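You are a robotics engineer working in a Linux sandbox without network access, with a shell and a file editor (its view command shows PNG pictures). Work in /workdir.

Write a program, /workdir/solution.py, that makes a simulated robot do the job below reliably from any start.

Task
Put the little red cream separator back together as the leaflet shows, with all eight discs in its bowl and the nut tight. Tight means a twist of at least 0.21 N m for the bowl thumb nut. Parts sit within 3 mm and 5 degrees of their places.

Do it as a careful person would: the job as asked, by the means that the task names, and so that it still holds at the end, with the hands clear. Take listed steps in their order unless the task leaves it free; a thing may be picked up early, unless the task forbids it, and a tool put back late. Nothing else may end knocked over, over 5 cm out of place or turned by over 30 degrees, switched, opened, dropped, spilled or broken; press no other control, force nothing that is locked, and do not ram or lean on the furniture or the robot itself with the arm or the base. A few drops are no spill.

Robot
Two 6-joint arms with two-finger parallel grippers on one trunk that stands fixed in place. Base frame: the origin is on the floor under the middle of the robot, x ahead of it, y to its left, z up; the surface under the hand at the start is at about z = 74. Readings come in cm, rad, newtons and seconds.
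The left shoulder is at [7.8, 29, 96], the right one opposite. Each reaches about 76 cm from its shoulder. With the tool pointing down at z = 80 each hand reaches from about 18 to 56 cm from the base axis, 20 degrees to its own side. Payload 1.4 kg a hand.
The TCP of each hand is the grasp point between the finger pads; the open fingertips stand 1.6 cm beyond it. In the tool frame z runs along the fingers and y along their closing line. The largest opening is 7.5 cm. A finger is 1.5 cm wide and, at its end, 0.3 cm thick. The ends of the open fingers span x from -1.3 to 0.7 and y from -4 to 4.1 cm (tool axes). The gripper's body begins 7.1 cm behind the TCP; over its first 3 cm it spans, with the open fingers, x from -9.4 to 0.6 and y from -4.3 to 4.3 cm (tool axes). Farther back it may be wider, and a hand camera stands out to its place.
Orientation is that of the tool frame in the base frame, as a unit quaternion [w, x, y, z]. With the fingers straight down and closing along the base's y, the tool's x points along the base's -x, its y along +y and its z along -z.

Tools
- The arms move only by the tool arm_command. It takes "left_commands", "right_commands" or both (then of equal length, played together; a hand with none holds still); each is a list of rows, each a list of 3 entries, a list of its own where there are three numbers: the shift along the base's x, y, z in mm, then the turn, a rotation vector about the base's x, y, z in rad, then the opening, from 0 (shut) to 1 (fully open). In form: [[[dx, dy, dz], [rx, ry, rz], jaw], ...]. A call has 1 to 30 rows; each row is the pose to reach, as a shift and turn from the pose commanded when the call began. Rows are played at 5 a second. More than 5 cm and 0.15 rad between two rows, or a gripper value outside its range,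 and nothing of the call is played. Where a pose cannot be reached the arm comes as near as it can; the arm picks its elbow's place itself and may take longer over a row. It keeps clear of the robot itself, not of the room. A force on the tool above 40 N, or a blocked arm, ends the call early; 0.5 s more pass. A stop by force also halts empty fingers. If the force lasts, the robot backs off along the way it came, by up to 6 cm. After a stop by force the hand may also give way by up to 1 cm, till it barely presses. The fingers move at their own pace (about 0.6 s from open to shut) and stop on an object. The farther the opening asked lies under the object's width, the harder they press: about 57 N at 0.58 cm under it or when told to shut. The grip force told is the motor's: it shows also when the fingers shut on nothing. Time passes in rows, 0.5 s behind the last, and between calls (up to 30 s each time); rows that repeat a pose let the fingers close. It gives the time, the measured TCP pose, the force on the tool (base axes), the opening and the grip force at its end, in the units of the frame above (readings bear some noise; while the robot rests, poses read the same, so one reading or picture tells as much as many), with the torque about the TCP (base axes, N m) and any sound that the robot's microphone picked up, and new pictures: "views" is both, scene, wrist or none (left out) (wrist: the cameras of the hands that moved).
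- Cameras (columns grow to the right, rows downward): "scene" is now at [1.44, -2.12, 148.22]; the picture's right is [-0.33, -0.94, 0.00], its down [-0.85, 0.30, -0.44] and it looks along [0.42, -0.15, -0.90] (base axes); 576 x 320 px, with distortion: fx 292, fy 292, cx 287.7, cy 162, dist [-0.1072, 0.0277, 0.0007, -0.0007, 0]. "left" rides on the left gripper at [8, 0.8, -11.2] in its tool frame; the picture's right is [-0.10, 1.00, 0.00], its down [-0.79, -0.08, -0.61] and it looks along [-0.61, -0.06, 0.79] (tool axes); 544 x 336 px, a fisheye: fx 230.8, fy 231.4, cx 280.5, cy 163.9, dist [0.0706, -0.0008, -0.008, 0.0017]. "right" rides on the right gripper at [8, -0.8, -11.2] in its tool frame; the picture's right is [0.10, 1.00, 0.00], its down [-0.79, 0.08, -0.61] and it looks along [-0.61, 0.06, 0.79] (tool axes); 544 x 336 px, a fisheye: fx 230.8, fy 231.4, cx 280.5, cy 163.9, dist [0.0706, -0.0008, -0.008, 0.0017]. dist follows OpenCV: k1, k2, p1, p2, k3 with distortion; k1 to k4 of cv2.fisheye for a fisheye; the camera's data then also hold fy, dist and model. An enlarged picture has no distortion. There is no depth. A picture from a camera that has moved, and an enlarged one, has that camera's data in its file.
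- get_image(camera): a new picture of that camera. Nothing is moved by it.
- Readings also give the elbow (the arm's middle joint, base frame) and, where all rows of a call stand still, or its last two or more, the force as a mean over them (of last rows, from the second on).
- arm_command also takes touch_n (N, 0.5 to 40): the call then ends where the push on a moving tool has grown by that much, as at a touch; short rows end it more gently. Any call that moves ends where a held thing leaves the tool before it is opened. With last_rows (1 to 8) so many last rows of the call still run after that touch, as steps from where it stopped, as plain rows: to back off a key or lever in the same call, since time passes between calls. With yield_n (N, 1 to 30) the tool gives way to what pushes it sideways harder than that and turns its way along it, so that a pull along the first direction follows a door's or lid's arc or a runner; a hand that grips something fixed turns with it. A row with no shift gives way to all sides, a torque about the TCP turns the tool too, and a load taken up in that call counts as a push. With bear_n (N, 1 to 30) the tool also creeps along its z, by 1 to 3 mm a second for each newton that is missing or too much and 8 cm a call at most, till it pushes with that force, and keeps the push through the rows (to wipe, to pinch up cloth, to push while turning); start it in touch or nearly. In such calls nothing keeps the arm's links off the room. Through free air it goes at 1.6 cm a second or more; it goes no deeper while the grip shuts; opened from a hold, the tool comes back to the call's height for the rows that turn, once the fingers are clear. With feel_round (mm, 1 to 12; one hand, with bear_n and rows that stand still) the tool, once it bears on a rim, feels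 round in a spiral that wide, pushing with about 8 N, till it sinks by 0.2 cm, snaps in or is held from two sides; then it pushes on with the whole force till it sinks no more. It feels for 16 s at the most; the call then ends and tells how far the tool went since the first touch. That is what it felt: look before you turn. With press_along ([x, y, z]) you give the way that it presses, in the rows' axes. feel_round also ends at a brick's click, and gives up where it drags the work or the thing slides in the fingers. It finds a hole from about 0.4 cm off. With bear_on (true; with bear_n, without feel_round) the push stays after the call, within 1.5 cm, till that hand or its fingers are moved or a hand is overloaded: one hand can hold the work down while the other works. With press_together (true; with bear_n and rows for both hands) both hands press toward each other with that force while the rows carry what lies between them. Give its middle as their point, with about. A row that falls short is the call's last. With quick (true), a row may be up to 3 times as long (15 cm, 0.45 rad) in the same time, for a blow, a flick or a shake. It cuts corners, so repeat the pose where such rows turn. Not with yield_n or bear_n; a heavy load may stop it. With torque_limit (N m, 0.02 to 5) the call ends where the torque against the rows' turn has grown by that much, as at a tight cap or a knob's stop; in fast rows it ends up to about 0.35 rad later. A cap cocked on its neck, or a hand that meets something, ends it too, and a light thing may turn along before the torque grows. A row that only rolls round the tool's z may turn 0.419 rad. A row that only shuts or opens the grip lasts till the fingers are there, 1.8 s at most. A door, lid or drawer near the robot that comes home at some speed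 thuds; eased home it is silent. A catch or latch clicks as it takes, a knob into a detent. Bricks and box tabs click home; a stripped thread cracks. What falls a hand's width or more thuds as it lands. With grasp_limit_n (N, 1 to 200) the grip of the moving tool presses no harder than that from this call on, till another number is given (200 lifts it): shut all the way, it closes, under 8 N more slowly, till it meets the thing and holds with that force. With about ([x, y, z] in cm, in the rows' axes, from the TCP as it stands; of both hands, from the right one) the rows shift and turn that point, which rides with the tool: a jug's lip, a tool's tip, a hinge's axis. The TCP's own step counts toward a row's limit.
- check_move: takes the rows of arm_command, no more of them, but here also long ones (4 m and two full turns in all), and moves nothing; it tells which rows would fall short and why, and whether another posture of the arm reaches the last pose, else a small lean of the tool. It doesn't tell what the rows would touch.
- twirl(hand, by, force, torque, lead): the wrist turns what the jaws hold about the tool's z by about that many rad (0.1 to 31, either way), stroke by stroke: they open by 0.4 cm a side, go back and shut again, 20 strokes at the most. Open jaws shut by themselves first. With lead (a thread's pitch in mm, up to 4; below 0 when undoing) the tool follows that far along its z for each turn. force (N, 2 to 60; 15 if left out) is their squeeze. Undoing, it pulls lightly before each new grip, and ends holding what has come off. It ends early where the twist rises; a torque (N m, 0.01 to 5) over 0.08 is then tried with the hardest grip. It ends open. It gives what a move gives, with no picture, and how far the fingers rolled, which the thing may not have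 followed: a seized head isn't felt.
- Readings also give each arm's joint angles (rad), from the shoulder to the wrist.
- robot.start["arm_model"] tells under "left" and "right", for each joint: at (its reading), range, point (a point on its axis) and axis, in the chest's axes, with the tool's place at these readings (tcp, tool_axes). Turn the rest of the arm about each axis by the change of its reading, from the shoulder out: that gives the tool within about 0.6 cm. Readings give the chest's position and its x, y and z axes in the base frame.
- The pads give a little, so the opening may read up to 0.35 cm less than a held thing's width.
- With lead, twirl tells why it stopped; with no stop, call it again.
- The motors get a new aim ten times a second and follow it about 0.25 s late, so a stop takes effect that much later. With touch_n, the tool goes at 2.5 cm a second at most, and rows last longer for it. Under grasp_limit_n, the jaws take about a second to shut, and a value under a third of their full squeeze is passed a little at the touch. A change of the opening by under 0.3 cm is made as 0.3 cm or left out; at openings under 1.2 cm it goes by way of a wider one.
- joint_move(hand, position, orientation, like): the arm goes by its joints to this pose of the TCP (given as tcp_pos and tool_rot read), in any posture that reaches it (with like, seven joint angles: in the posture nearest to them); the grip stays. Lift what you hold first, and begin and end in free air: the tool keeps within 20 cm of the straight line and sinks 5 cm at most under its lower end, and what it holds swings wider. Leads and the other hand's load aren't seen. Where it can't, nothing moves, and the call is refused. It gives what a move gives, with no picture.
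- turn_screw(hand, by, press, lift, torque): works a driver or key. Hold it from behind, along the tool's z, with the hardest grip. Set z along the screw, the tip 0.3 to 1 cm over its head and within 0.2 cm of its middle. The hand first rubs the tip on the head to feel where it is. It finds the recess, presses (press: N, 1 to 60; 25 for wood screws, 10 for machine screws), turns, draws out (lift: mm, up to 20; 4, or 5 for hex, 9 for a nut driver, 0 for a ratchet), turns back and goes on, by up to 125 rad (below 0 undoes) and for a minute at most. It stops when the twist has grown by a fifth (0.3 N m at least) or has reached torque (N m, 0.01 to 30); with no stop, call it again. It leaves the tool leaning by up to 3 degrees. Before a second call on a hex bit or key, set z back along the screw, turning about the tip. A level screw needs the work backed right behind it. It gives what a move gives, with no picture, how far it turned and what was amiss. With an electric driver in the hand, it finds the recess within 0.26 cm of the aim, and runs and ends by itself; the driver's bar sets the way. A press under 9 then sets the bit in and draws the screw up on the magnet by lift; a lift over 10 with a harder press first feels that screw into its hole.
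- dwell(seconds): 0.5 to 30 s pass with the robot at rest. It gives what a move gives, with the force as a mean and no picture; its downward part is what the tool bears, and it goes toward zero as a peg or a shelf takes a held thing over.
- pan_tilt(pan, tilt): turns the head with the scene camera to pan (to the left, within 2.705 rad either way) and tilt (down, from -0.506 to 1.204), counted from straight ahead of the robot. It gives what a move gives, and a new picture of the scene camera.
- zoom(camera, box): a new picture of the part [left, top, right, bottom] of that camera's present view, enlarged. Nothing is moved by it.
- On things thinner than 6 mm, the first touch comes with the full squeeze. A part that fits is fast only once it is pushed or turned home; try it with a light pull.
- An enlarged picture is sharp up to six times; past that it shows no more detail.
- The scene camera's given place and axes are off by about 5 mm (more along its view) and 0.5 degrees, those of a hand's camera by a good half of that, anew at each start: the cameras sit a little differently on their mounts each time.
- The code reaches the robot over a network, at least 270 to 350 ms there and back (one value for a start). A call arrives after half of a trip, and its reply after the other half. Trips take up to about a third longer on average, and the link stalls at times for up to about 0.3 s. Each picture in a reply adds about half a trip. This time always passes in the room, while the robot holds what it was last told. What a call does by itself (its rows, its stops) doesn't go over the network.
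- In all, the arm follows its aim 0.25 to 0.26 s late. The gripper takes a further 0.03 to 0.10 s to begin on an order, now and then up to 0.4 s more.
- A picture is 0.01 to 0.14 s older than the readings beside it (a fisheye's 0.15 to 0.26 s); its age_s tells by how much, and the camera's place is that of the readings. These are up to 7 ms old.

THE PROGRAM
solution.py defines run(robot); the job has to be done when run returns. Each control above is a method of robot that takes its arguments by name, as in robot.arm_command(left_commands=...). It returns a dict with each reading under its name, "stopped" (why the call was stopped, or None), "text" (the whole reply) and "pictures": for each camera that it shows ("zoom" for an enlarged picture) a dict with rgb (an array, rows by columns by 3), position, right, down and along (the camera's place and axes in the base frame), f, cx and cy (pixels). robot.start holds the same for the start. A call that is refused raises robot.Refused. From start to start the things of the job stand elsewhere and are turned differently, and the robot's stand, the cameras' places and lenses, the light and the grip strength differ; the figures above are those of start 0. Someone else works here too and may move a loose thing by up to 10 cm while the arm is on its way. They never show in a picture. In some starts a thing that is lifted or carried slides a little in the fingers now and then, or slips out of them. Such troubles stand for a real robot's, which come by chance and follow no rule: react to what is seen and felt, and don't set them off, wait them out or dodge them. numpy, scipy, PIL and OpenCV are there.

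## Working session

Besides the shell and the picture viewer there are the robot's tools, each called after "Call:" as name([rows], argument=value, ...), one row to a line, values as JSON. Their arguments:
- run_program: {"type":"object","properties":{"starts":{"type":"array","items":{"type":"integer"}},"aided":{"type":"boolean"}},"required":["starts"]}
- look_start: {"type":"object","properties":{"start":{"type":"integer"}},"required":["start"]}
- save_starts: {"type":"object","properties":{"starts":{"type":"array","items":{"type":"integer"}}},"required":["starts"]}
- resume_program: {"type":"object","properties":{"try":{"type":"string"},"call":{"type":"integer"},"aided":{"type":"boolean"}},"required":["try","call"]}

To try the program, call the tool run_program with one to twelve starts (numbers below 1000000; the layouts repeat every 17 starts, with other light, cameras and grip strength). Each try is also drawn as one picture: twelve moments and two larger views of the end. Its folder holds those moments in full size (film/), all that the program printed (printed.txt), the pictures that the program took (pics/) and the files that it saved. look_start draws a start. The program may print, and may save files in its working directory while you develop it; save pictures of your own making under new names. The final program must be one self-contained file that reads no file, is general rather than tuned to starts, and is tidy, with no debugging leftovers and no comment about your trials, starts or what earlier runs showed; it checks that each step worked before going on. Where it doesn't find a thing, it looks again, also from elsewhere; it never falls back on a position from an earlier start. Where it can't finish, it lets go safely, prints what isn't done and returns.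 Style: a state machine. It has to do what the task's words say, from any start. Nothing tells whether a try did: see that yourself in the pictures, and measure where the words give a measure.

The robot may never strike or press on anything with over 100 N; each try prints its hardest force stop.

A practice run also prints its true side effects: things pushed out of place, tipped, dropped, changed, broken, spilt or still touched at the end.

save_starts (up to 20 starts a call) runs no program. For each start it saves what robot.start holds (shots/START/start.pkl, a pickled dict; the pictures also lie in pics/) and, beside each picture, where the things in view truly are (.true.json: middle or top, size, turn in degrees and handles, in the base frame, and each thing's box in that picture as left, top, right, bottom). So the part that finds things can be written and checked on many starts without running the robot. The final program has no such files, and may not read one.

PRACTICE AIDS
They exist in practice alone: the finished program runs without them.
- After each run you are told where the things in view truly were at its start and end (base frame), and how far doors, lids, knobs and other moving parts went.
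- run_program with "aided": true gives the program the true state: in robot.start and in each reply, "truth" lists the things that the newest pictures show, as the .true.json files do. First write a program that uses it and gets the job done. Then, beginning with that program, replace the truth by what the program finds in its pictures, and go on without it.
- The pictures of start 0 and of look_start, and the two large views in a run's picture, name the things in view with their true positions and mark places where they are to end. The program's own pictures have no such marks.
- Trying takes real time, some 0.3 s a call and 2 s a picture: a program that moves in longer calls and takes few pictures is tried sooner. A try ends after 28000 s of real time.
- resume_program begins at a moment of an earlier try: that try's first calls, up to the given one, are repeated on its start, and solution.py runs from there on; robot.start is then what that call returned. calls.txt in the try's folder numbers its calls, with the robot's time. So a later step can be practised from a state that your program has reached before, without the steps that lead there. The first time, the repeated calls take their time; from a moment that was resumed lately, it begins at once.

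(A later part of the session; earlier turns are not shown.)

```bash
cd /workdir && cat dev/src/c_parts.py dev/src/d_arm.py
```

```text
# ---------------------------------------------------------------- the parts

TABLE, MAT = 74.0, 74.9


def rod(radius, top, bottom=0.0):
    return Lathe([(0, bottom), (radius, bottom), (radius, top), (0, top)])


def stand_pieces():
    """The stand with its label, which is on the +x side."""
    body = Lathe([(0, 0), (6.78, 0), (6.78, 1.2), (5.6, 2), (5.2, 6), (5.2, 9), (4.6, 9), (4.6, 6), (1.1, 6),
                  (1.1, 6.4), (0.48, 6.4), (0.48, 7.55), (0.3, 7.8), (0, 7.8)], smooth=(3, 4, 7))
    arc = np.linspace(-30, 30, 13) * DEG
    lower, upper = Lathe.revolve((5.58, 2.8), arc), Lathe.revolve((5.33, 5.2), -arc)
    return solid(body) + solid(Wire([*lower, *upper, lower[0]], 0.25))


def spout_pieces(height):
    """A spout with its tube along +x."""
    body = Lathe([(4.2, 0), (4.5, 0), (4.5, 0.7), (5.2, 0.7), (5.2, height - 0.05), (4.6, height), (4.6, 1.0),
                  (4.3, 1.0), (3.6, height - 1.2), (3.4, height - 1.2)], smooth=(1, 2, 6, 7))
    tube = Lathe([(0, 0), (0.94, 0), (0.8, 6.1), (0, 6.1)], smooth=(1,))
    return solid(body) + [(tube, pose((5.15, 0, 1.92), turn([0, 96.5 * DEG, 0])))]


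def cone_pieces(top):
    return solid(Lathe([(0.75, 0.97), (2.3, 0), (2.42, 0), (2.42, 0.22), (1.1, 1.2)]
                       + [(1.1, top)] * (top > 1.2) + [(0.75, top)], smooth=(0, 1)))


PEG = solid(Lathe([(0, 0), (1.5, 0), (1.5, 1.2), (0.62, 1.2), (0.62, 2.7), (0.3, 3.0), (0, 3.0)]))
BARS = [(rod(0.5, 7.4), pose((3.7, side * 1.7, 0.5), turn([0, -90 * DEG, 0]))) for side in (-1, 1)]
SOCKET = solid(rod(1.4, 3.5))

COLOURS = {
    "red": lambda r, g, b: r > 1.7 * np.maximum(g, b),
    "blue": lambda r, g, b: b > 1.35 * r,
    "yellow": lambda r, g, b: (g > 1.55 * b) & (r < 1.6 * g),
    "white": lambda r, g, b: (g > 110) & (r < 1.3 * b) & (b < 1.15 * r),
    "steel": lambda r, g, b: (r < 1.4 * b) & (b < 1.3 * r) & (g > 30),
    "black": lambda r, g, b: np.maximum(r, g) < 75,
}


@dataclass(eq=False)
class Kind:
    name: str
    pieces: list
    colour: str
    rest: float = 0.0       # height over the mat at which its holder bears it
    holder: list = None
    count: int = 1

    @property
    def shape(self):
        return self.pieces[0][0]


STAND = Kind("stand", stand_pieces(), "red")
BASE = Kind("bowl base", solid(Lathe(
    [(0, 0), (1.4, 0), (1.4, 1.8), (3.1, 1.8), (3.1, 2.4), (2.53, 2.4), (2.4, 2.8), (1.1, 2.8), (1.1, 3.7),
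     (0.7, 3.7), (0.7, 9.58), (0.55, 9.77), (0, 9.77)])), "steel")
RING = Kind("bowl ring", solid(Lathe(
    [(2.62, 0.05), (2.75, 0), (2.88, 0.05), (2.94, 0.19), (2.88, 0.33), (2.75, 0.38), (2.62, 0.33), (2.56, 0.19)],
    smooth=(0, 1, 2, 4, 5, 6))), "black", 1.0, BARS)
DISC = Kind("cone disc", cone_pieces(1.2), "steel", 1.2, PEG, 8)
DIVIDER = Kind("dividing disc", cone_pieces(2.2), "white", 1.2, PEG)
HOOD = Kind("bowl hood", solid(Lathe(
    [(0.73, 5.2), (2.65, 3.8), (2.65, 0), (2.95, 0), (2.95, 4), (1.6, 5.2), (1.6, 6), (0.73, 6)],
    smooth=(0, 1))), "steel")
NUT = Kind("thumb nut", solid(Lathe([(0.72, 0), (1.54, 0), (1.54, 1.1), (1.45, 1.2), (0.72, 1.2)], smooth=(3,))), "yellow")
SKIM_SPOUT = Kind("skim milk spout", spout_pieces(5.2), "blue")
CREAM_SPOUT = Kind("cream spout", spout_pieces(4.2), "yellow")
CHAMBER = Kind("float chamber", solid(Lathe(
    [(0, 0), (4.5, 0), (4.5, 0.7), (5.2, 0.7), (5.2, 4.27), (4.6, 4.33), (4.6, 1), (3.23, 1), (3.23, 2.4),
     (3, 2.45), (3, 1), (0, 1)], smooth=(1, 2, 6, 7))), "white")
FLOAT = Kind("float", solid(Lathe(
    [(0, 0), (2.5, 0), (2.7, 0.15), (2.7, 0.82), (2.52, 1.02), (0.68, 1.02), (0.68, 2.05), (0.59, 2.2), (0, 2.2)],
    smooth=(1, 3, 4, 6))), "red")
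TANK = Kind("tank", solid(Lathe(
    [(0, 0), (4.5, 0), (4.5, 0.7), (5.22, 0.7), (7.0, 3.6), (7.16, 8.55), (6.69, 8.55), (6.6, 3.8), (4.96, 0.9),
     (1.1, 0.9), (1.1, 3.3), (0.8, 3.3), (0.55, 2.8), (0.55, 0.9), (0, 0.9)], smooth=(1, 2, 4, 7, 9, 12, 13))), "steel")
PLUG = Kind("plug", solid(Lathe(
    [(0, 0), (0.49, 0), (0.49, 8.05), (1.07, 8.05), (1.07, 9.4), (0.87, 9.6), (0, 9.6)], smooth=(5,))),
    "black", 0.5, SOCKET)
KINDS = [STAND, SKIM_SPOUT, CREAM_SPOUT, TANK, CHAMBER, BASE, DIVIDER, DISC, HOOD, RING, FLOAT, PLUG, NUT]


# ---------------------------------------------------------------- the leaflet

@dataclass
class Grip:
    height: float           # of the contact on the part
    width: float            # of what the fingers close on
    opening: float          # while they come and go
    force: float
    contact: tuple          # where it lies on the pads, in the tool frame
    wall: float = 0.0       # radius of the wall that is pinched; 0 for a grip across the middle
    tilt: float = 12.0      # how far the tool best leans (degrees)


TIP, PAD = (0, 0, 1.1), (-0.3, 0, 0.3)
GRIPS = {
    BASE: Grip(7.4, 1.4, 3.6, 40, PAD),
    RING: Grip(0.19, 5.88, 7.5, 3, TIP),
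    DISC: Grip(0.11, 4.84, 6.2, 15, TIP),
    DIVIDER: Grip(0.11, 4.84, 6.2, 15, TIP),
    HOOD: Grip(2.9, 5.9, 7.5, 25, PAD),
    NUT: Grip(0.75, 3.1, 4.6, 25, TIP, tilt=0),
    SKIM_SPOUT: Grip(4.2, 0.6, 1.45, 40, TIP, wall=4.9),
    CREAM_SPOUT: Grip(3.2, 0.6, 1.45, 40, TIP, wall=4.9),
    CHAMBER: Grip(3.2, 0.6, 1.8, 40, TIP, wall=4.9),
    FLOAT: Grip(1.8, 1.36, 2.8, 15, TIP, tilt=20),
    TANK: Grip(7.4, 0.47, 2.4, 55, PAD, wall=6.92, tilt=35),
    PLUG: Grip(8.75, 2.14, 3.8, 30, (0, 0, 0.6), tilt=35),
}


@dataclass
class Step:
    kind: Kind
    on: Kind                # the part that guides it
    height: float           # of its seat over that part's foot
    mouth: float            # height over the seat from which on it has to be in line
    drop: float = 0.0       # height over the seat at which the fingers have to let go
    bearing: float = None   # direction of a spout's tube, from the stand's front


STEPS = [
    Step(BASE, STAND, 6.4, 1.5),
    Step(RING, BASE, 2.4, 0.8, 0.5),
    *[Step(DISC, BASE, 2.8 + 0.3 * k, 6.4 - 0.3 * k, 0.7) for k in range(8)],
    Step(DIVIDER, BASE, 5.2, 4.0, 0.7),
    Step(HOOD, BASE, 2.8, 2.9),
    Step(NUT, BASE, 8.8, 1.0, 0.7),
    Step(SKIM_SPOUT, STAND, 8.3, 0.9, bearing=-60 * DEG),
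    Step(CREAM_SPOUT, SKIM_SPOUT, 4.5, 0.9, bearing=60 * DEG),
    Step(CHAMBER, CREAM_SPOUT, 3.5, 0.9),
    Step(FLOAT, CHAMBER, 1.0, 1.5, 0.1),
    Step(TANK, CHAMBER, 3.6, 0.9),
    Step(PLUG, TANK, 0.9, 2.5),
]


# ---------------------------------------------------------------- the gripper, in the tool frame

# The fingers' y counts outward from the pad.
FINGERTIP = np.array([(0.59, 1.18, -2.32), (0.55, 0.75, -1.19), (0.58, 0.27, 1.38), (0.52, 0.2, 1.58), (0.48, 0, 1.51),
                      (-0.51, 0, 1.46), (-1.49, 0, 0.46), (-2.38, 0, -0.58)])
FINGER_ROOT = np.array([(0.8, 0, -7.1), (0.8, 2.3, -7.1), (-7, 0, -7.1), (-7, 2.3, -7.1)])
PALM = np.array(list(itertools.product((-9.4, 0.8), (-6, 6), (-7.1, -17))))


def both_fingers(points, opening):
    return [(points + [0, opening / 2, 0]) * [1, side, 1] for side in (-1, 1)]


def gripper_body(tool, opening):
    corners = both_fingers(np.vstack([FINGERTIP, FINGER_ROOT]), opening)
    return Body([(Block(points, 0.08), np.eye(4)) for points in corners + [PALM]], tool)


def finger_points(opening):
    """Points along the edges of the fingers."""
    tips = [(0.5, 0, 1.55), (0.5, 0.3, 1.55), (-0.5, 0, 1.5), (-0.5, 0.3, 1.5)]
    shares = np.array([0, 0.12, 0.25, 0.4, 0.6, 0.8])[:, None, None]
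    return np.concatenate(both_fingers((tips + shares * (FINGER_ROOT - tips)).reshape(-1, 3), opening))


def hand_balls(camera):
    """Centres and radii of balls that fill the gripper's body and its camera."""
    palm = [(x, y, -8.3, 1.5) for x in np.linspace(-8.2, -0.4, 4) for y in np.linspace(-4.8, 4.8, 5)]
    motor = [(-4.4, 0, z, 3.4) for z in (-11, -14, -17)]
    housing = camera[:3, 3] - 1.3 * camera[:3, 2]
    strut = [(*point, 0.8) for point in np.linspace((0, 0, -13), housing, 4)[:-1]]
    return np.array(palm + motor + strut + [(*housing, 2.0)])

# ---------------------------------------------------------------- the arms

JOINTS = [0, 1, 3, 4, 5, 6]
DEADBAND = np.array([2.5, 4.0, 6.0, 6.0, 3.0, 4.0]) * 1e-3     # how far friction lets each joint trail
FULL_OPENING = 7.5
FAST, BRISK, SLOW = 4.0, 1.5, 0.5                              # cm per row


def tool_axes(heading, tilt):
    """Fingers down and closing level; they lean forward by tilt toward the heading."""
    angles = np.stack(np.broadcast_arrays(heading, -np.asarray(tilt)), -1)
    return Rotation.from_euler("ZY", angles).as_matrix() * [-1, 1, -1]


class Kinematics:
    """A turret, three parallel pitch joints, a side joint and a roll joint."""

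    def __init__(self, model, chest):
        self.rest = np.array(model["at"])[JOINTS]
        self.limits = np.array(model["range"])[JOINTS]
        self.points = np.array(model["point"])[JOINTS] + chest
        self.axes = unit(np.array(model["axis"])[JOINTS])
        self.tool = pose(np.array(model["tcp"]) + chest, orthonormal(model["tool_axes"]))
        turret, shoulder, elbow, pitch, side, roll = self.points
        wrist = roll + self.axes[5] * ((side - roll) @ self.axes[5])
        self.wrist = apply(inverse(self.tool), wrist)
        self.links = np.linalg.norm([elbow - shoulder, pitch - elbow, wrist - pitch], axis=1)
        self.offset = np.linalg.norm((shoulder - turret)[:2])
        self.zero, natural = self.angles(self.tool[None])[:2]
        self.signs = np.sign((natural[0] * self.axes).sum(1))
        self.limits[2, 0] = self.rest[2] - self.zero[0, 2] + 0.15      # keeps the elbow a little bent

    def angles(self, T):
        """Geometric joint angles of the tool poses, their axes, and how far the elbow is stretched."""
        wrist = T[:, :3, :3] @ self.wrist + T[:, :3, 3]
        fingers = T[:, :3, 2]
        out = unit((wrist - self.points[0]) * [1, 1, 0])
        across = np.cross(UP, out)
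        pitch = np.arctan2((fingers * out).sum(1), fingers[:, 2]) % (2 * np.pi)
        link = np.sin(pitch)[:, None] * out + np.cos(pitch)[:, None] * UP
        hinge = np.cross(link, across)
        side = np.arcsin(np.clip((fingers * across).sum(1), -1, 1))
        roll = np.arctan2(-(T[:, :3, 1] * hinge).sum(1), (T[:, :3, 0] * hinge).sum(1))
        joint = wrist - self.links[2] * link
        r, z = ((joint - self.points[0]) * out).sum(1) - self.offset, joint[:, 2] - self.points[1, 2]
        upper, fore = self.links[:2]
        bend = np.arccos(np.clip((r * r + z * z - upper ** 2 - fore ** 2) / (2 * upper * fore), -1, 1))
        lift = np.arctan2(r, z) - np.arctan2(fore * np.sin(bend), upper + fore * np.cos(bend))
        angles = np.stack([np.arctan2(out[:, 1], out[:, 0]), lift, bend, pitch - lift - bend, side, roll], 1)
        axes = np.stack([np.broadcast_to(UP, out.shape), across, across, across, hinge, fingers], 1)
        return angles, axes, upper + fore - np.hypot(r, z)

    def solve(self, T):
        """Joint angles for an array of tool poses, and their least margin to a limit (rad)."""
        angles, _, slack = self.angles(T)
        q = self.rest + self.signs * (angles - self.zero)
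        q[:, 5] = wrap(q[:, 5])
        margin = np.minimum(q - self.limits[:, 0], self.limits[:, 1] - q).min(1)
        return q, np.minimum(margin, slack / 6 - 0.05)

    def forward(self, q):
        """Tool poses, joint axes and joint points for an array of joint angles."""
        D = np.tile(np.eye(4), (len(q), 1, 1))
        axes, points = [], []
        for axis, point, angle in zip(self.axes, self.points, (q - self.rest).T):
            axes.append(D[:, :3, :3] @ axis)
            points.append(D[:, :3, :3] @ point + D[:, :3, 3])
            R = turn(np.outer(angle, axis))
            D = D @ pose(point - R @ point, R)
        return D @ self.tool, np.stack(axes, 1), np.stack(points, 1)


class Calibration:
    """The difference between an arm's readings and its true pose.

    The state holds, six numbers each: joint offsets, sag under weight, gear errors, backlash,
    the error of the arm's mount, and a local error that fades as the arm moves on.
    """
    LOCAL = np.r_[[0.08] * 3, [0.2 * DEG] * 3]

    def __init__(self, kinematics, belief):
        self.kinematics, self.belief = kinematics, belief
        sigma = np.r_[np.array([1.2, 1.5, 1.5, 2, 2, 2.5]) * DEG, np.array([0, 1, 1.2, 1.5, 1, 1]) * DEG,
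                      [0.8 * DEG] * 6, [0.07 * DEG] * 6, [0.6] * 3, [1.0 * DEG] * 3, self.LOCAL]
        self.state = np.zeros(36)
        self.state[18:24] = -np.array([0.12, 0.04, 0.04, 0.04, 0, 0]) * DEG
        belief.renew(self, np.diag(sigma ** 2 + 1e-12))

    def correct(self, step):
        self.state += step

    def factors(self, q, direction):
        """What each group of joint errors is multiplied by, and the derivative of the tool's twist by the joints."""
        tool, axes, points = self.kinematics.forward(q)
        tcp = tool[:, None, :3, 3]
        masses = [(points[:, 1:3].mean(1), 1.2, 2), (points[:, 2:4].mean(1), 1.0, 3),
                  (points[:, 4], 0.5, 4), ((points[:, 5] + tcp[:, 0]) / 2, 1.0, 6)]
        load = sum(mass * (np.cross(UP, centre[:, None] - points) * axes).sum(2) * (np.arange(6) < carriers)
                   for centre, mass, carriers in masses) / 40
        factors = np.stack(np.broadcast_arrays(1.0, load, q - [0, 0.5, 1.5, 0.7, 1.57, 0], direction), 1)
        return factors, np.concatenate([np.cross(axes, tcp - points), axes], 2).transpose(0, 2, 1)

    def true_poses(self, q, direction):
        bent = q + (self.factors(q, direction)[0] * self.state[:24].reshape(4, 6)).sum(1)
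        poses = motion(self.state[24:30], self.kinematics.points[0]) @ self.kinematics.forward(bent)[0]
        return motion(self.state[30:], poses[:, :3, 3]) @ poses

    def rates(self, q, direction):
        """Derivative of the tool's twist by the state."""
        (factors,), (jacobian,) = self.factors(q[None], direction)
        lever = self.kinematics.forward(q[None])[0][0, :3, 3] - self.kinematics.points[0]
        return np.hstack([jacobian * factor for factor in factors] + [carried(lever), np.eye(6)])

    def travel(self, distance):
        keep = np.r_[np.ones(30), np.full(6, np.exp(-distance / 15))]
        self.state *= keep
        self.belief.renew(self, np.diag((1 - keep ** 2) * np.r_[np.zeros(30), self.LOCAL ** 2]), {self: np.diag(keep)})


class Arm:
    """Moves one arm through true poses and keeps track of what it was told and where it is."""

    def __init__(self, robot, side, belief):
        self.robot, self.side = robot, side
        self.kinematics = Kinematics(robot.start["arm_model"][side], np.array(robot.start["chest position"]))
        self.calibration = Calibration(self.kinematics, belief)
        self.turret = self.kinematics.points[0]
        self.direction = np.zeros(6)
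        self.q = None
        self.take_readings(robot.start)
        self.commanded = self.read.copy()
        self.jaw = 1.0
        self.lens = robot.start["pictures"][side]
        self.mount = self.told_mount = inverse(self.read) @ camera_pose(self.lens)
        self.calibrated = False

    def take_readings(self, reply):
        w, x, y, z = reply[self.side + "_tool_rot"]
        self.take_pose(pose(reply[self.side + "_tcp_pos"], Rotation.from_quat([x, y, z, w]).as_matrix()))
        self.reply, self.width = reply, reply[self.side + "_width"]

    def take_pose(self, read):
        q = self.kinematics.solve(read[None])[0][0]
        if self.q is not None:
            self.direction = np.clip(self.direction + (q - self.q) / 0.003, -1, 1)
            change = twist_to(self.read, read)
            self.calibration.travel(np.linalg.norm(change[:3]) + 15 * np.linalg.norm(change[3:]))
        self.read, self.q = read, q

    @property
    def tool(self):
        """The true pose of the tool, as far as it is known."""
        return self.calibration.true_poses(self.q[None], self.direction)[0]

    @property
    def camera(self):
        return self.tool @ self.mount

    def camera_rates(self, pivot):
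        rates = carried(pivot - self.tool[:3, 3]) @ self.calibration.rates(self.q, self.direction)
        return {self.calibration: rates}

    def look(self, points):
        """An enlarged picture of the hand camera that holds the points."""
        whole = Picture({**self.lens, "rgb": self.lens["rgb"][:8, :8]})
        whole.T = self.camera
        height, width = self.lens["rgb"].shape[:2]
        pixels = whole.project(points).clip(0, [width, height])
        half = np.clip(np.ptp(pixels, axis=0).max() / 2 + 12, 100, height / 2 - 1)
        middle = np.clip((pixels.min(0) + pixels.max(0)) / 2, half, [width - half, height - half])
        box = np.r_[middle - half, middle + half].tolist()
        return self.still_picture(lambda: self.robot.zoom(camera=self.side, box=box)["pictures"]["zoom"])

    def look_round(self):
        return self.still_picture(lambda: self.robot.get_image(camera=self.side)["pictures"][self.side])

    def still_picture(self, take):
        """Takes a picture, and takes it again while the arm still swings."""
        for _ in range(5):
            data = take()
            drift = twist_to(self.read @ self.told_mount, camera_pose(data))
            if np.linalg.norm(drift[:3]) < 0.15 and np.linalg.norm(drift[3:]) < 0.45 * DEG:
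                break
            self.take_readings(self.robot.dwell(seconds=0.5))
        self.take_pose(camera_pose(data) @ inverse(self.told_mount))
        picture = Picture(data)
        picture.T, picture.source = self.camera, self
        return picture

    def find_fingers(self):
        """Learns where the camera sits on the gripper from the fingertips.  Returns whether they were found."""
        tips = both_fingers(FINGERTIP, self.width)
        picture = self.look(apply(self.tool, np.concatenate(tips)))
        picture.T = self.told_mount
        fingers = Body([(Wire(tip, 0.08), np.eye(4)) for tip in tips], np.eye(4))
        fit = match(picture, [fingers], [], np.zeros(3), spread(0.3, 0.2 * DEG), tries=5)
        if fit.support > 0.55:
            self.mount = inverse(motion(fit.twist, np.zeros(3))) @ self.told_mount
        return fit.support > 0.55

    def joints_for(self, goals, before=None):
        """The joint readings at which the tool truly has these poses, and their margins to the limits."""
        q, margin = self.kinematics.solve(goals)
        for _ in range(3):
            direction = 0.0 if before is None else np.clip(self.direction + (q - before) / 0.003, -1, 1)
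            read = self.kinematics.forward(q)[0] @ inverse(self.calibration.true_poses(q, direction)) @ goals
            q, margin = self.kinematics.solve(read)
        return q, margin

    def leg(self, start, goal, straight):
        """Joint angles along a straight line or along the joints' own arcs."""
        limits = self.kinematics.limits + [0.02, -0.02]
        end = np.clip(self.joints_for(goal[None], start)[0][0], *limits.T)
        first, last = self.kinematics.forward(np.array([start, end]))[0]
        twist = twist_to(first, last)
        count = 2 + int(np.linalg.norm(twist[:3]) + 20 * np.abs(end - start).max())
        shares = np.arange(1, count + 1)[:, None] / count
        if not straight:
            return start + shares * (end - start)
        line = np.array([motion(twist * share, first[:3, 3]) @ first for share in shares])
        return np.clip(self.kinematics.solve(line)[0], *limits.T)

    def trajectory(self, legs):
        """Joint angles, one set a row, along legs of (goal, straight, cm per row), with rounded corners."""
        path, pace = [self.q], []
        for goal, straight, speed in legs:
            q = self.leg(path[-1], goal, straight)
            path.extend(q)
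            pace.extend([speed] * len(q))
        path = np.array(path)
        poses = self.kinematics.forward(path)[0]
        shifts = np.linalg.norm(np.diff(poses[:, :3, 3], axis=0), axis=1)
        turns = np.linalg.norm(rotation_vector(poses[1:, :3, :3] @ poses[:-1, :3, :3].transpose(0, 2, 1)), axis=1)
        lengths = np.max([shifts, 30 * turns, 33 * np.abs(np.diff(path[:, :4], axis=0)).max(1)], 0) + 1e-6
        time = np.r_[0, np.cumsum(lengths / pace)]
        count = int(np.ceil(time[-1]))
        window = np.hanning(2 + int(np.clip(1.5 * min(max(pace), lengths.sum()) + 1, 1, 6)))[1:-1]
        moments = np.arange(2 - len(window), count + len(window)) * time[-1] / count
        return np.stack([np.convolve(np.interp(moments, time, column), window / window.sum(), "valid")
                         for column in path.T], 1)

    def rows(self, legs):
        """Commanded poses that lead each joint by its friction."""
        lag = self.kinematics.solve(self.commanded[None])[0][0] - self.q
        before, aims = self.q, []
        for q in self.trajectory(legs):
            share = np.clip(np.abs(q - before) / 0.002, 0, 1)
            lag = lag + share * (np.sign(q - before) * DEADBAND - lag)
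            aims.append(q + lag)
            before = q
        return list(self.kinematics.forward(np.array(aims))[0])

    def play(self, poses, opening=None, **options):
        """Sends commanded poses.  Returns why the arm stopped early, or None."""
        if opening is not None:
            self.jaw = float(np.clip(opening / FULL_OPENING, 0, 1))
        for first in range(0, len(poses), 30):
            twists = [twist_to(self.commanded, T) for T in poses[first:first + 30]]
            rows = [[(10 * twist[:3]).tolist(), twist[3:].tolist(), self.jaw] for twist in twists]
            self.take_readings(self.robot.arm_command(**{self.side + "_commands": rows}, **options))
            self.commanded = poses[first + len(rows) - 1]
            stopped = self.reply["stopped"] or ("out of reach" if "out of reach" in self.reply["text"] else None)
            if stopped:
                self.commanded = self.read.copy()
                return stopped
        return None

    def move(self, legs, opening=None, free=True, **options):
        """Follows the legs.  In free air, what friction can't explain is taken as a standing offset."""
        stopped = self.play(self.rows(legs), opening, **options)
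        if free and not stopped:
            lag = self.kinematics.solve(self.commanded[None])[0][0] - self.q
            self.commanded = self.kinematics.forward((self.q + np.clip(lag, -1.3 * DEADBAND, 1.3 * DEADBAND))[None])[0][0]
        return stopped

    def settle(self, goal, tolerance=0.08, tries=2):
        """Corrects the pose by the readings until it is within the tolerance."""
        for _ in range(tries):
            miss = twist_to(self.tool, goal)
            if np.linalg.norm(miss[:3]) < tolerance and np.linalg.norm(miss[3:]) < 1 * DEG:
                break
            self.move([(goal, True, SLOW)])

    def set_opening(self, opening, rows=1, **options):
        return self.play([self.commanded] * rows, opening, **options)

    def parked(self):
        """A pose at the robot's side, out of the scene camera's view of the table."""
        heading = (40 if self.side == "left" else -78) * DEG
        return pose(self.turret * [1, 1, 0] + [26 * np.cos(heading), 26 * np.sin(heading), 104],
                    tool_axes(heading, 22 * DEG))


class Head:
    """The scene camera."""

    def __init__(self, robot, belief):
        self.robot, self.belief = robot, belief
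        self.view = self.camera = None

    def correct(self, step):
        self.camera = motion(step, self.camera[:3, 3]) @ self.camera

    def camera_rates(self, pivot):
        return {self: carried(pivot - self.camera[:3, 3])}

    def aim(self, pan, tilt):
        self.view = Picture(self.robot.pan_tilt(pan=pan, tilt=tilt)["pictures"]["scene"])
        self.view.source, self.camera = self, self.view.T
        self.belief.renew(self, spread([0.5, 0.5, 0.8], 0.5 * DEG, self.camera[:3, :3]))
        return self.view

    def look(self, point, width):
        """An enlarged picture that spans this width at the point.  The head turns if it has to."""
        self.view.T = self.camera
        if not self.view.shows(self.view.project(point), 25):
            way = point - self.camera[:3, 3]
            self.aim(0.7 * np.arctan2(way[1], way[0]), 1.0)
        span = self.view.focal[0] * width / np.linalg.norm(point - self.camera[:3, 3])
        half = self.view.size * span / self.view.size[0] / 2
        middle = np.clip(self.view.project(point), half, self.view.size - half)
        reply = self.robot.zoom(camera="scene", box=np.r_[middle - half, middle + half].tolist())
        picture = Picture(reply["pictures"]["zoom"])
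        picture.T, picture.source = self.camera, self
        return picture
```

```bash
cd /workdir && cat dev/src/e_world.py dev/src/f_plan.py
```

```text
# ---------------------------------------------------------------- the things on the table

GOOD_FIT = 0.42     # share of an outline that has to lie on edges


class Part(Body):
    """A part with its estimated pose."""

    def __init__(self, kind, T):
        super().__init__(kind.pieces, T)
        self.kind = kind
        self.in_holder = kind.holder is not None
        self.seated = False

    def correct(self, step):
        self.T = motion(step, self.position) @ self.T

    def rates(self, pivot):
        return {self: carried(pivot - self.position)}


class World:
    """Where the parts are, kept up to date from pictures."""

    def __init__(self, robot):
        self.belief = Belief()
        self.head = Head(robot, self.belief)
        self.arms = [Arm(robot, side, self.belief) for side in ("left", "right")]
        self.parts, self.fixtures = [], []

    def of_kind(self, kind):
        return [part for part in self.parts if part.kind is kind]

    @property
    def stand(self):
        return self.of_kind(STAND)[0]

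    def holder_of(self, part):
        return Body(part.kind.holder, pose(part.position - UP * part.kind.rest))

    def bodies(self, without=()):
        holders = [self.holder_of(part) for part in self.parts if part.in_holder]
        return [body for body in self.parts + holders + self.fixtures if body not in without]

    def screens(self, picture, subjects):
        """What may hide the subjects in the picture."""
        def cone(body):
            way = body.middle - picture.eye
            return way, np.linalg.norm(body.points() - body.middle, axis=1).max() / np.linalg.norm(way)

        cones = [cone(subject) for subject in subjects]
        screens = [body for body in self.bodies(subjects) for way, size in [cone(body)]
                   if any(angle_between(way, other) < size + other_size for other, other_size in cones)]
        if isinstance(picture.source, Arm):
            screens.append(gripper_body(picture.source.tool, picture.source.width))
        return screens

    def seen_rates(self, picture, part, pivot):
        """How errors make the part seem displaced in the picture."""
        rates = {member: -block for member, block in picture.source.camera_rates(pivot).items()}
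        return {**rates, **(part.rates(pivot) if part else {})}

    @staticmethod
    def fit_noise(picture, pivot):
        way = pivot - picture.eye
        distance = np.linalg.norm(way)
        return spread(np.array([0.001, 0.001, 0.003]) * distance, 0.3 * DEG, swing(UP, way))

    def take_in(self, picture, rates, prior, fit):
        self.belief.update(rates, prior, fit)
        picture.T = picture.source.camera

    def observe(self, picture, part, others=(), tries=2):
        """Fits a part to the picture and learns from it if the fit is good."""
        pivot = part.middle
        rates = self.seen_rates(picture, part, pivot)
        prior = self.belief.uncertainty(rates) + self.fit_noise(picture, pivot)
        fit = match(picture, [part], self.screens(picture, [part]) + list(others), pivot, prior, tries)
        if fit.support > GOOD_FIT:
            self.take_in(picture, rates, prior, fit)
        return fit

    def in_view(self, picture, count):
        """The parts that show best in the picture."""
        parts = [part for part in self.parts if picture.shows(picture.project(part.middle), 15)
                 and (part.middle - picture.eye) @ picture.T[:3, 2] > 3]
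        parts.sort(key=lambda part: np.linalg.norm(part.middle - picture.eye) / np.sqrt(part.kind.shape.radius))
        return parts[:count]

    def locate_camera(self, picture):
        """Finds a camera's pose from all the parts that it shows.  Returns whether that worked."""
        parts = self.in_view(picture, 9)
        if not parts:
            return False
        pivot = np.mean([part.middle for part in parts], 0)
        rates = self.seen_rates(picture, None, pivot)
        noise = spread(0.3, 0.7 * DEG)
        prior = self.belief.uncertainty({**rates, **self.stand.rates(pivot)}) + noise
        fit = match(picture, parts, self.screens(picture, parts), pivot, prior, tries=6)
        if fit.support < 0.3:
            return False
        self.take_in(picture, {**rates, **self.stand.rates(pivot)}, prior, fit)
        return sum(self.observe(picture, part, tries=1).support > GOOD_FIT for part in parts[:6]) >= 2

    # ------------------------------------------------------------ finding parts

    @staticmethod
    def resting_spread(part, leaning):
        turns = 3 * DEG if len(part.pieces) > 1 else 0.01 * DEG
        if leaning:
            return spread([0.5, 0.5, 0.35], [7 * DEG, 7 * DEG, turns])
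        return spread([0.5, 0.5, 0.1 if part.kind is BASE else 0.03], [0.3 * DEG, 0.3 * DEG, turns])

    @staticmethod
    def turned_right(picture, kind, T):
        """The pose, turned so that a spout's tube or the stand's label lies where the picture has it."""
        if len(kind.pieces) == 1:
            return T
        angles = np.arange(-180, 180, 2) * DEG
        if kind is STAND:
            angles, colour = np.arange(120, 241) * DEG, "red"
            points = Lathe.revolve((5.45, 4), np.linspace(-30, 30, 31) * DEG)
        else:
            colour = kind.colour
            points = np.array([(x, y, 2.5 - x / 9) for x in np.arange(6, 11.1, 0.5) for y in (-0.5, 0, 0.5)])
        poses = T @ spin(angles)
        places = apply_all(poses, points)
        shown = picture.coloured(picture.project(places), colour) != (kind is STAND)
        hidden = Body(solid(kind.shape), T).hides(places.reshape(-1, 3), picture.eye).reshape(shown.shape)
        scores = np.where(hidden, 0.4, shown).mean(1)
        return poses[np.convolve(np.pad(scores, 3, "wrap"), np.ones(7), "valid").argmax()]

    def sightings(self, picture, kind, centre, reach, leaning):
        """Parts of a kind that the picture seems to show round the centre, each with its support."""
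        level = centre * [1, 1, 0] + UP * (MAT + (0 if leaning else kind.rest))
        guesses = [pose(level)]
        if leaning:
            guesses += [raised(pose(level, turn(13 * DEG * Lathe.revolve((1, 0), angle))), -0.2)
                        for angle in np.arange(6) * 60 * DEG]
        found = []
        for guess in guesses:
            for T in search(picture, kind, guess, reach, 1 if leaning else kind.count + 1):
                part = Part(kind, self.turned_right(picture, kind, T))
                part.in_holder &= not leaning
                screens = self.screens(picture, [part]) + ([self.holder_of(part)] if part.in_holder else [])
                screens = [body for body in screens if getattr(body, "kind", None) is not kind]
                prior = self.resting_spread(part, leaning) + self.fit_noise(picture, part.middle)
                fit = match(picture, [part], screens, part.middle, prior, tries=int(leaning))
                shown = fit.count / len(part.outline(picture.eye)[0])
                if fit.support > GOOD_FIT and shown > 0.45:
                    part.T = motion(fit.twist, part.middle) @ part.T
                    found.append((fit.support - 0.1 * (1 - shown), part, picture, leaning))
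        return found

    def missing(self):
        return [kind for kind in KINDS if len(self.of_kind(kind)) < kind.count]

    def admit(self, sightings):
        """Takes the best sightings of missing parts whose places are free into the map."""
        for _, part, picture, leaning in sorted(sightings, key=lambda sighting: -sighting[0]):
            radius = part.kind.shape.radius
            free = all(np.linalg.norm((other.position - part.position)[:2]) > 0.75 * (other.kind.shape.radius + radius)
                       for other in self.parts)
            if free and part.kind in self.missing():
                picture.T = picture.source.camera
                if not leaning:
                    part.T = pose((*part.position[:2], MAT + part.kind.rest)) @ spin(yaw_of(part.T))
                self.parts.append(part)
                self.belief.renew(part, self.resting_spread(part, leaning))
                self.observe(picture, part, tries=1)

    def find_in(self, pictures, centre, reach):
        """Looks for all missing parts: first upright, then leaning."""
        for leaning in (False, True):
            self.admit([sighting for kind in self.missing() for picture in pictures
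                        for sighting in self.sightings(picture, kind, centre, reach, leaning)])
        return not self.missing()

# ---------------------------------------------------------------- choosing grips and ways

HEADINGS = np.arange(-180, 180, 10) * DEG
TILTS = np.arange(-10, 61, 5) * DEG
CRUISE = MAT + 12.5         # nothing loose stands this tall


@dataclass
class Plan:
    cost: float
    arm: Arm
    hold: np.ndarray        # the tool in the part's frame
    target: np.ndarray      # the part where it is put


def clearance(world, points, radii=0.0, without=()):
    """For each row of points, the least gap between balls round them and the things in the room."""
    front = world.stand.position[0] + 19.5 + 0.2 * (points[..., 2] - TABLE)
    leaflet = np.max([front - points[..., 0], np.abs(points[..., 1] - world.stand.position[1]) - 20,
                      points[..., 2] - 104], 0)
    gaps = (leaflet - radii).min(-1)
    low, high = points.reshape(-1, 3).min(0), points.reshape(-1, 3).max(0)
    for body in world.bodies(without):
        if np.linalg.norm(np.clip(body.middle, low, high) - body.middle) < 19:
            gaps = np.minimum(gaps, (body.distance(points) - radii).min(-1))
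    return gaps


def hand_clearance(world, arm, tools, opening, touched=()):
    """Gap round the hand and wrist at each of the tool poses.  The fingers may come near what is touched."""
    balls = hand_balls(arm.mount)
    joints = arm.kinematics.forward(arm.kinematics.solve(tools)[0])[2]
    links = np.stack([joints[:, 4], joints[:, 3], (2 * joints[:, 3] + joints[:, 2]) / 3], 1)
    centres = np.concatenate([apply_all(tools, balls[:, :3]), links], 1)
    radii = np.r_[balls[:, 3] + 0.3, [5.0] * 3]
    return np.min([clearance(world, centres, radii), (centres[..., 2] - radii).min(1) - MAT,
                   clearance(world, apply_all(tools, finger_points(opening)), without=touched)], 0)


def holds(grip, side):
    """Tool poses in a part's frame: tilts by headings."""
    axes = tool_axes(*[angles.ravel() for angles in np.meshgrid(HEADINGS, TILTS)])
    contacts = UP * grip.height + side * grip.wall * axes[:, :, 1]
    return pose(contacts, axes) @ pose(-np.array(grip.contact))


def pose_costs(world, arm, tools, rise, opening, touched):
    """How awkward it is to come down by rise to each of the tool poses; infinite where it can't be done."""
    q, margin = arm.joints_for(tools)
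    margin = np.minimum(margin, arm.joints_for(raised(tools, rise))[1])
    costs = np.full(len(tools), np.inf)
    able = margin > 0.03
    if able.any():
        gap = hand_clearance(world, arm, tools[able], opening, touched)
        twisted = q[able, 5] ** 2 + 4 * (q[able, 4] - np.pi / 2) ** 2
        costs[able] = np.where(gap > 0.2, 4 * np.maximum(1 - margin[able] / 0.3, 0) ** 2
                               + 4 * np.maximum(1.3 - gap, 0) ** 2 + 0.6 * twisted, np.inf)
    return costs.reshape(len(TILTS), len(HEADINGS))


def pick_rise(part):
    """Height over the grip from which the hand looks at a part, and by which it lifts it."""
    return max(part.kind.shape.height - GRIPS[part.kind].height + 3.0, 4.5 if part.kind is PLUG else 3.5)


def best_plan(world, arm, part, target, rise, beneath, keep_bearing):
    """The best way for the arm to take the part to the target, onto the parts beneath, or None."""
    grip = GRIPS[part.kind]
    touched = [part] + [body for body in world.bodies() if body.pieces is PEG and
                        np.linalg.norm((body.position - part.position)[:2]) < 1]
    touched += beneath if np.linalg.norm((part.position - target[:3, 3])[:2]) < 3 else []
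    best = None
    for side in (-1, 1) if grip.wall else (1,):
        tools = holds(grip, side)
        picks = pose_costs(world, arm, part.T @ tools, pick_rise(part), grip.opening, touched)
        puts = pose_costs(world, arm, target @ tools, rise, grip.opening, beneath + [part])
        costs = picks + (puts if keep_bearing else puts.min(1, keepdims=True))
        costs += ((TILTS[:, None] / DEG - grip.tilt) / 15) ** 2
        if len(part.pieces) > 1:
            costs[np.abs(apply_all(tools, np.array([grip.contact]))[:, 0] - [grip.wall, 0, grip.height]).max(1)
                  .reshape(costs.shape) < 1.5] = np.inf
        tilt, heading = np.unravel_index(costs.argmin(), costs.shape)
        if costs[tilt, heading] < (best.cost if best else np.inf):
            turned = 0.0 if keep_bearing else HEADINGS[puts[tilt].argmin()] - HEADINGS[heading]
            best = Plan(costs[tilt, heading], arm, tools[tilt * len(HEADINGS) + heading], target @ spin(turned))
    return best


def route(world, arm, goal, load=None):
    """Legs that go up, across and down to the goal, as low as is safe.  load: a held body, in the tool frame."""
    start = arm.tool
    tips = np.vstack([finger_points(arm.width)] + ([load.points()] if load else []))
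    best = -np.inf, None
    for extra in np.arange(0, 25, 3):
        rises = [np.clip(CRUISE + extra - apply(T, tips)[:, 2].min(), 0, 25) for T in (start, goal)]
        if np.linalg.norm((goal - start)[:2, 3]) < 2.5:
            rises = [extra, extra]
        rises[1] = max(rises[1], 2.0 if load else 0.0)
        legs = [(raised(start, rises[0]), True, FAST), (raised(goal, rises[1]), False, FAST), (goal, True, BRISK)]
        joints = arm.trajectory(legs)
        tools = arm.calibration.true_poses(np.linspace(joints[:-1], joints[1:], 3)[:2].reshape(-1, 6), 0.0)
        tools = np.concatenate([[start, goal], tools])
        gaps = np.minimum(hand_clearance(world, arm, tools, arm.width), clearance(world, apply_all(tools, tips)))
        away = [np.linalg.norm((tools - T)[:, :2, 3], axis=1) for T in (start, goal)]
        spare = (gaps - np.min([gaps[k] - 0.3 + 0.5 * away[k] for k in (0, 1)], 0).clip(None, 2.5)).min()
        if spare >= 0:
            return legs
        best = max(best, (spare, legs), key=lambda option: option[0])
    return best[1]
```

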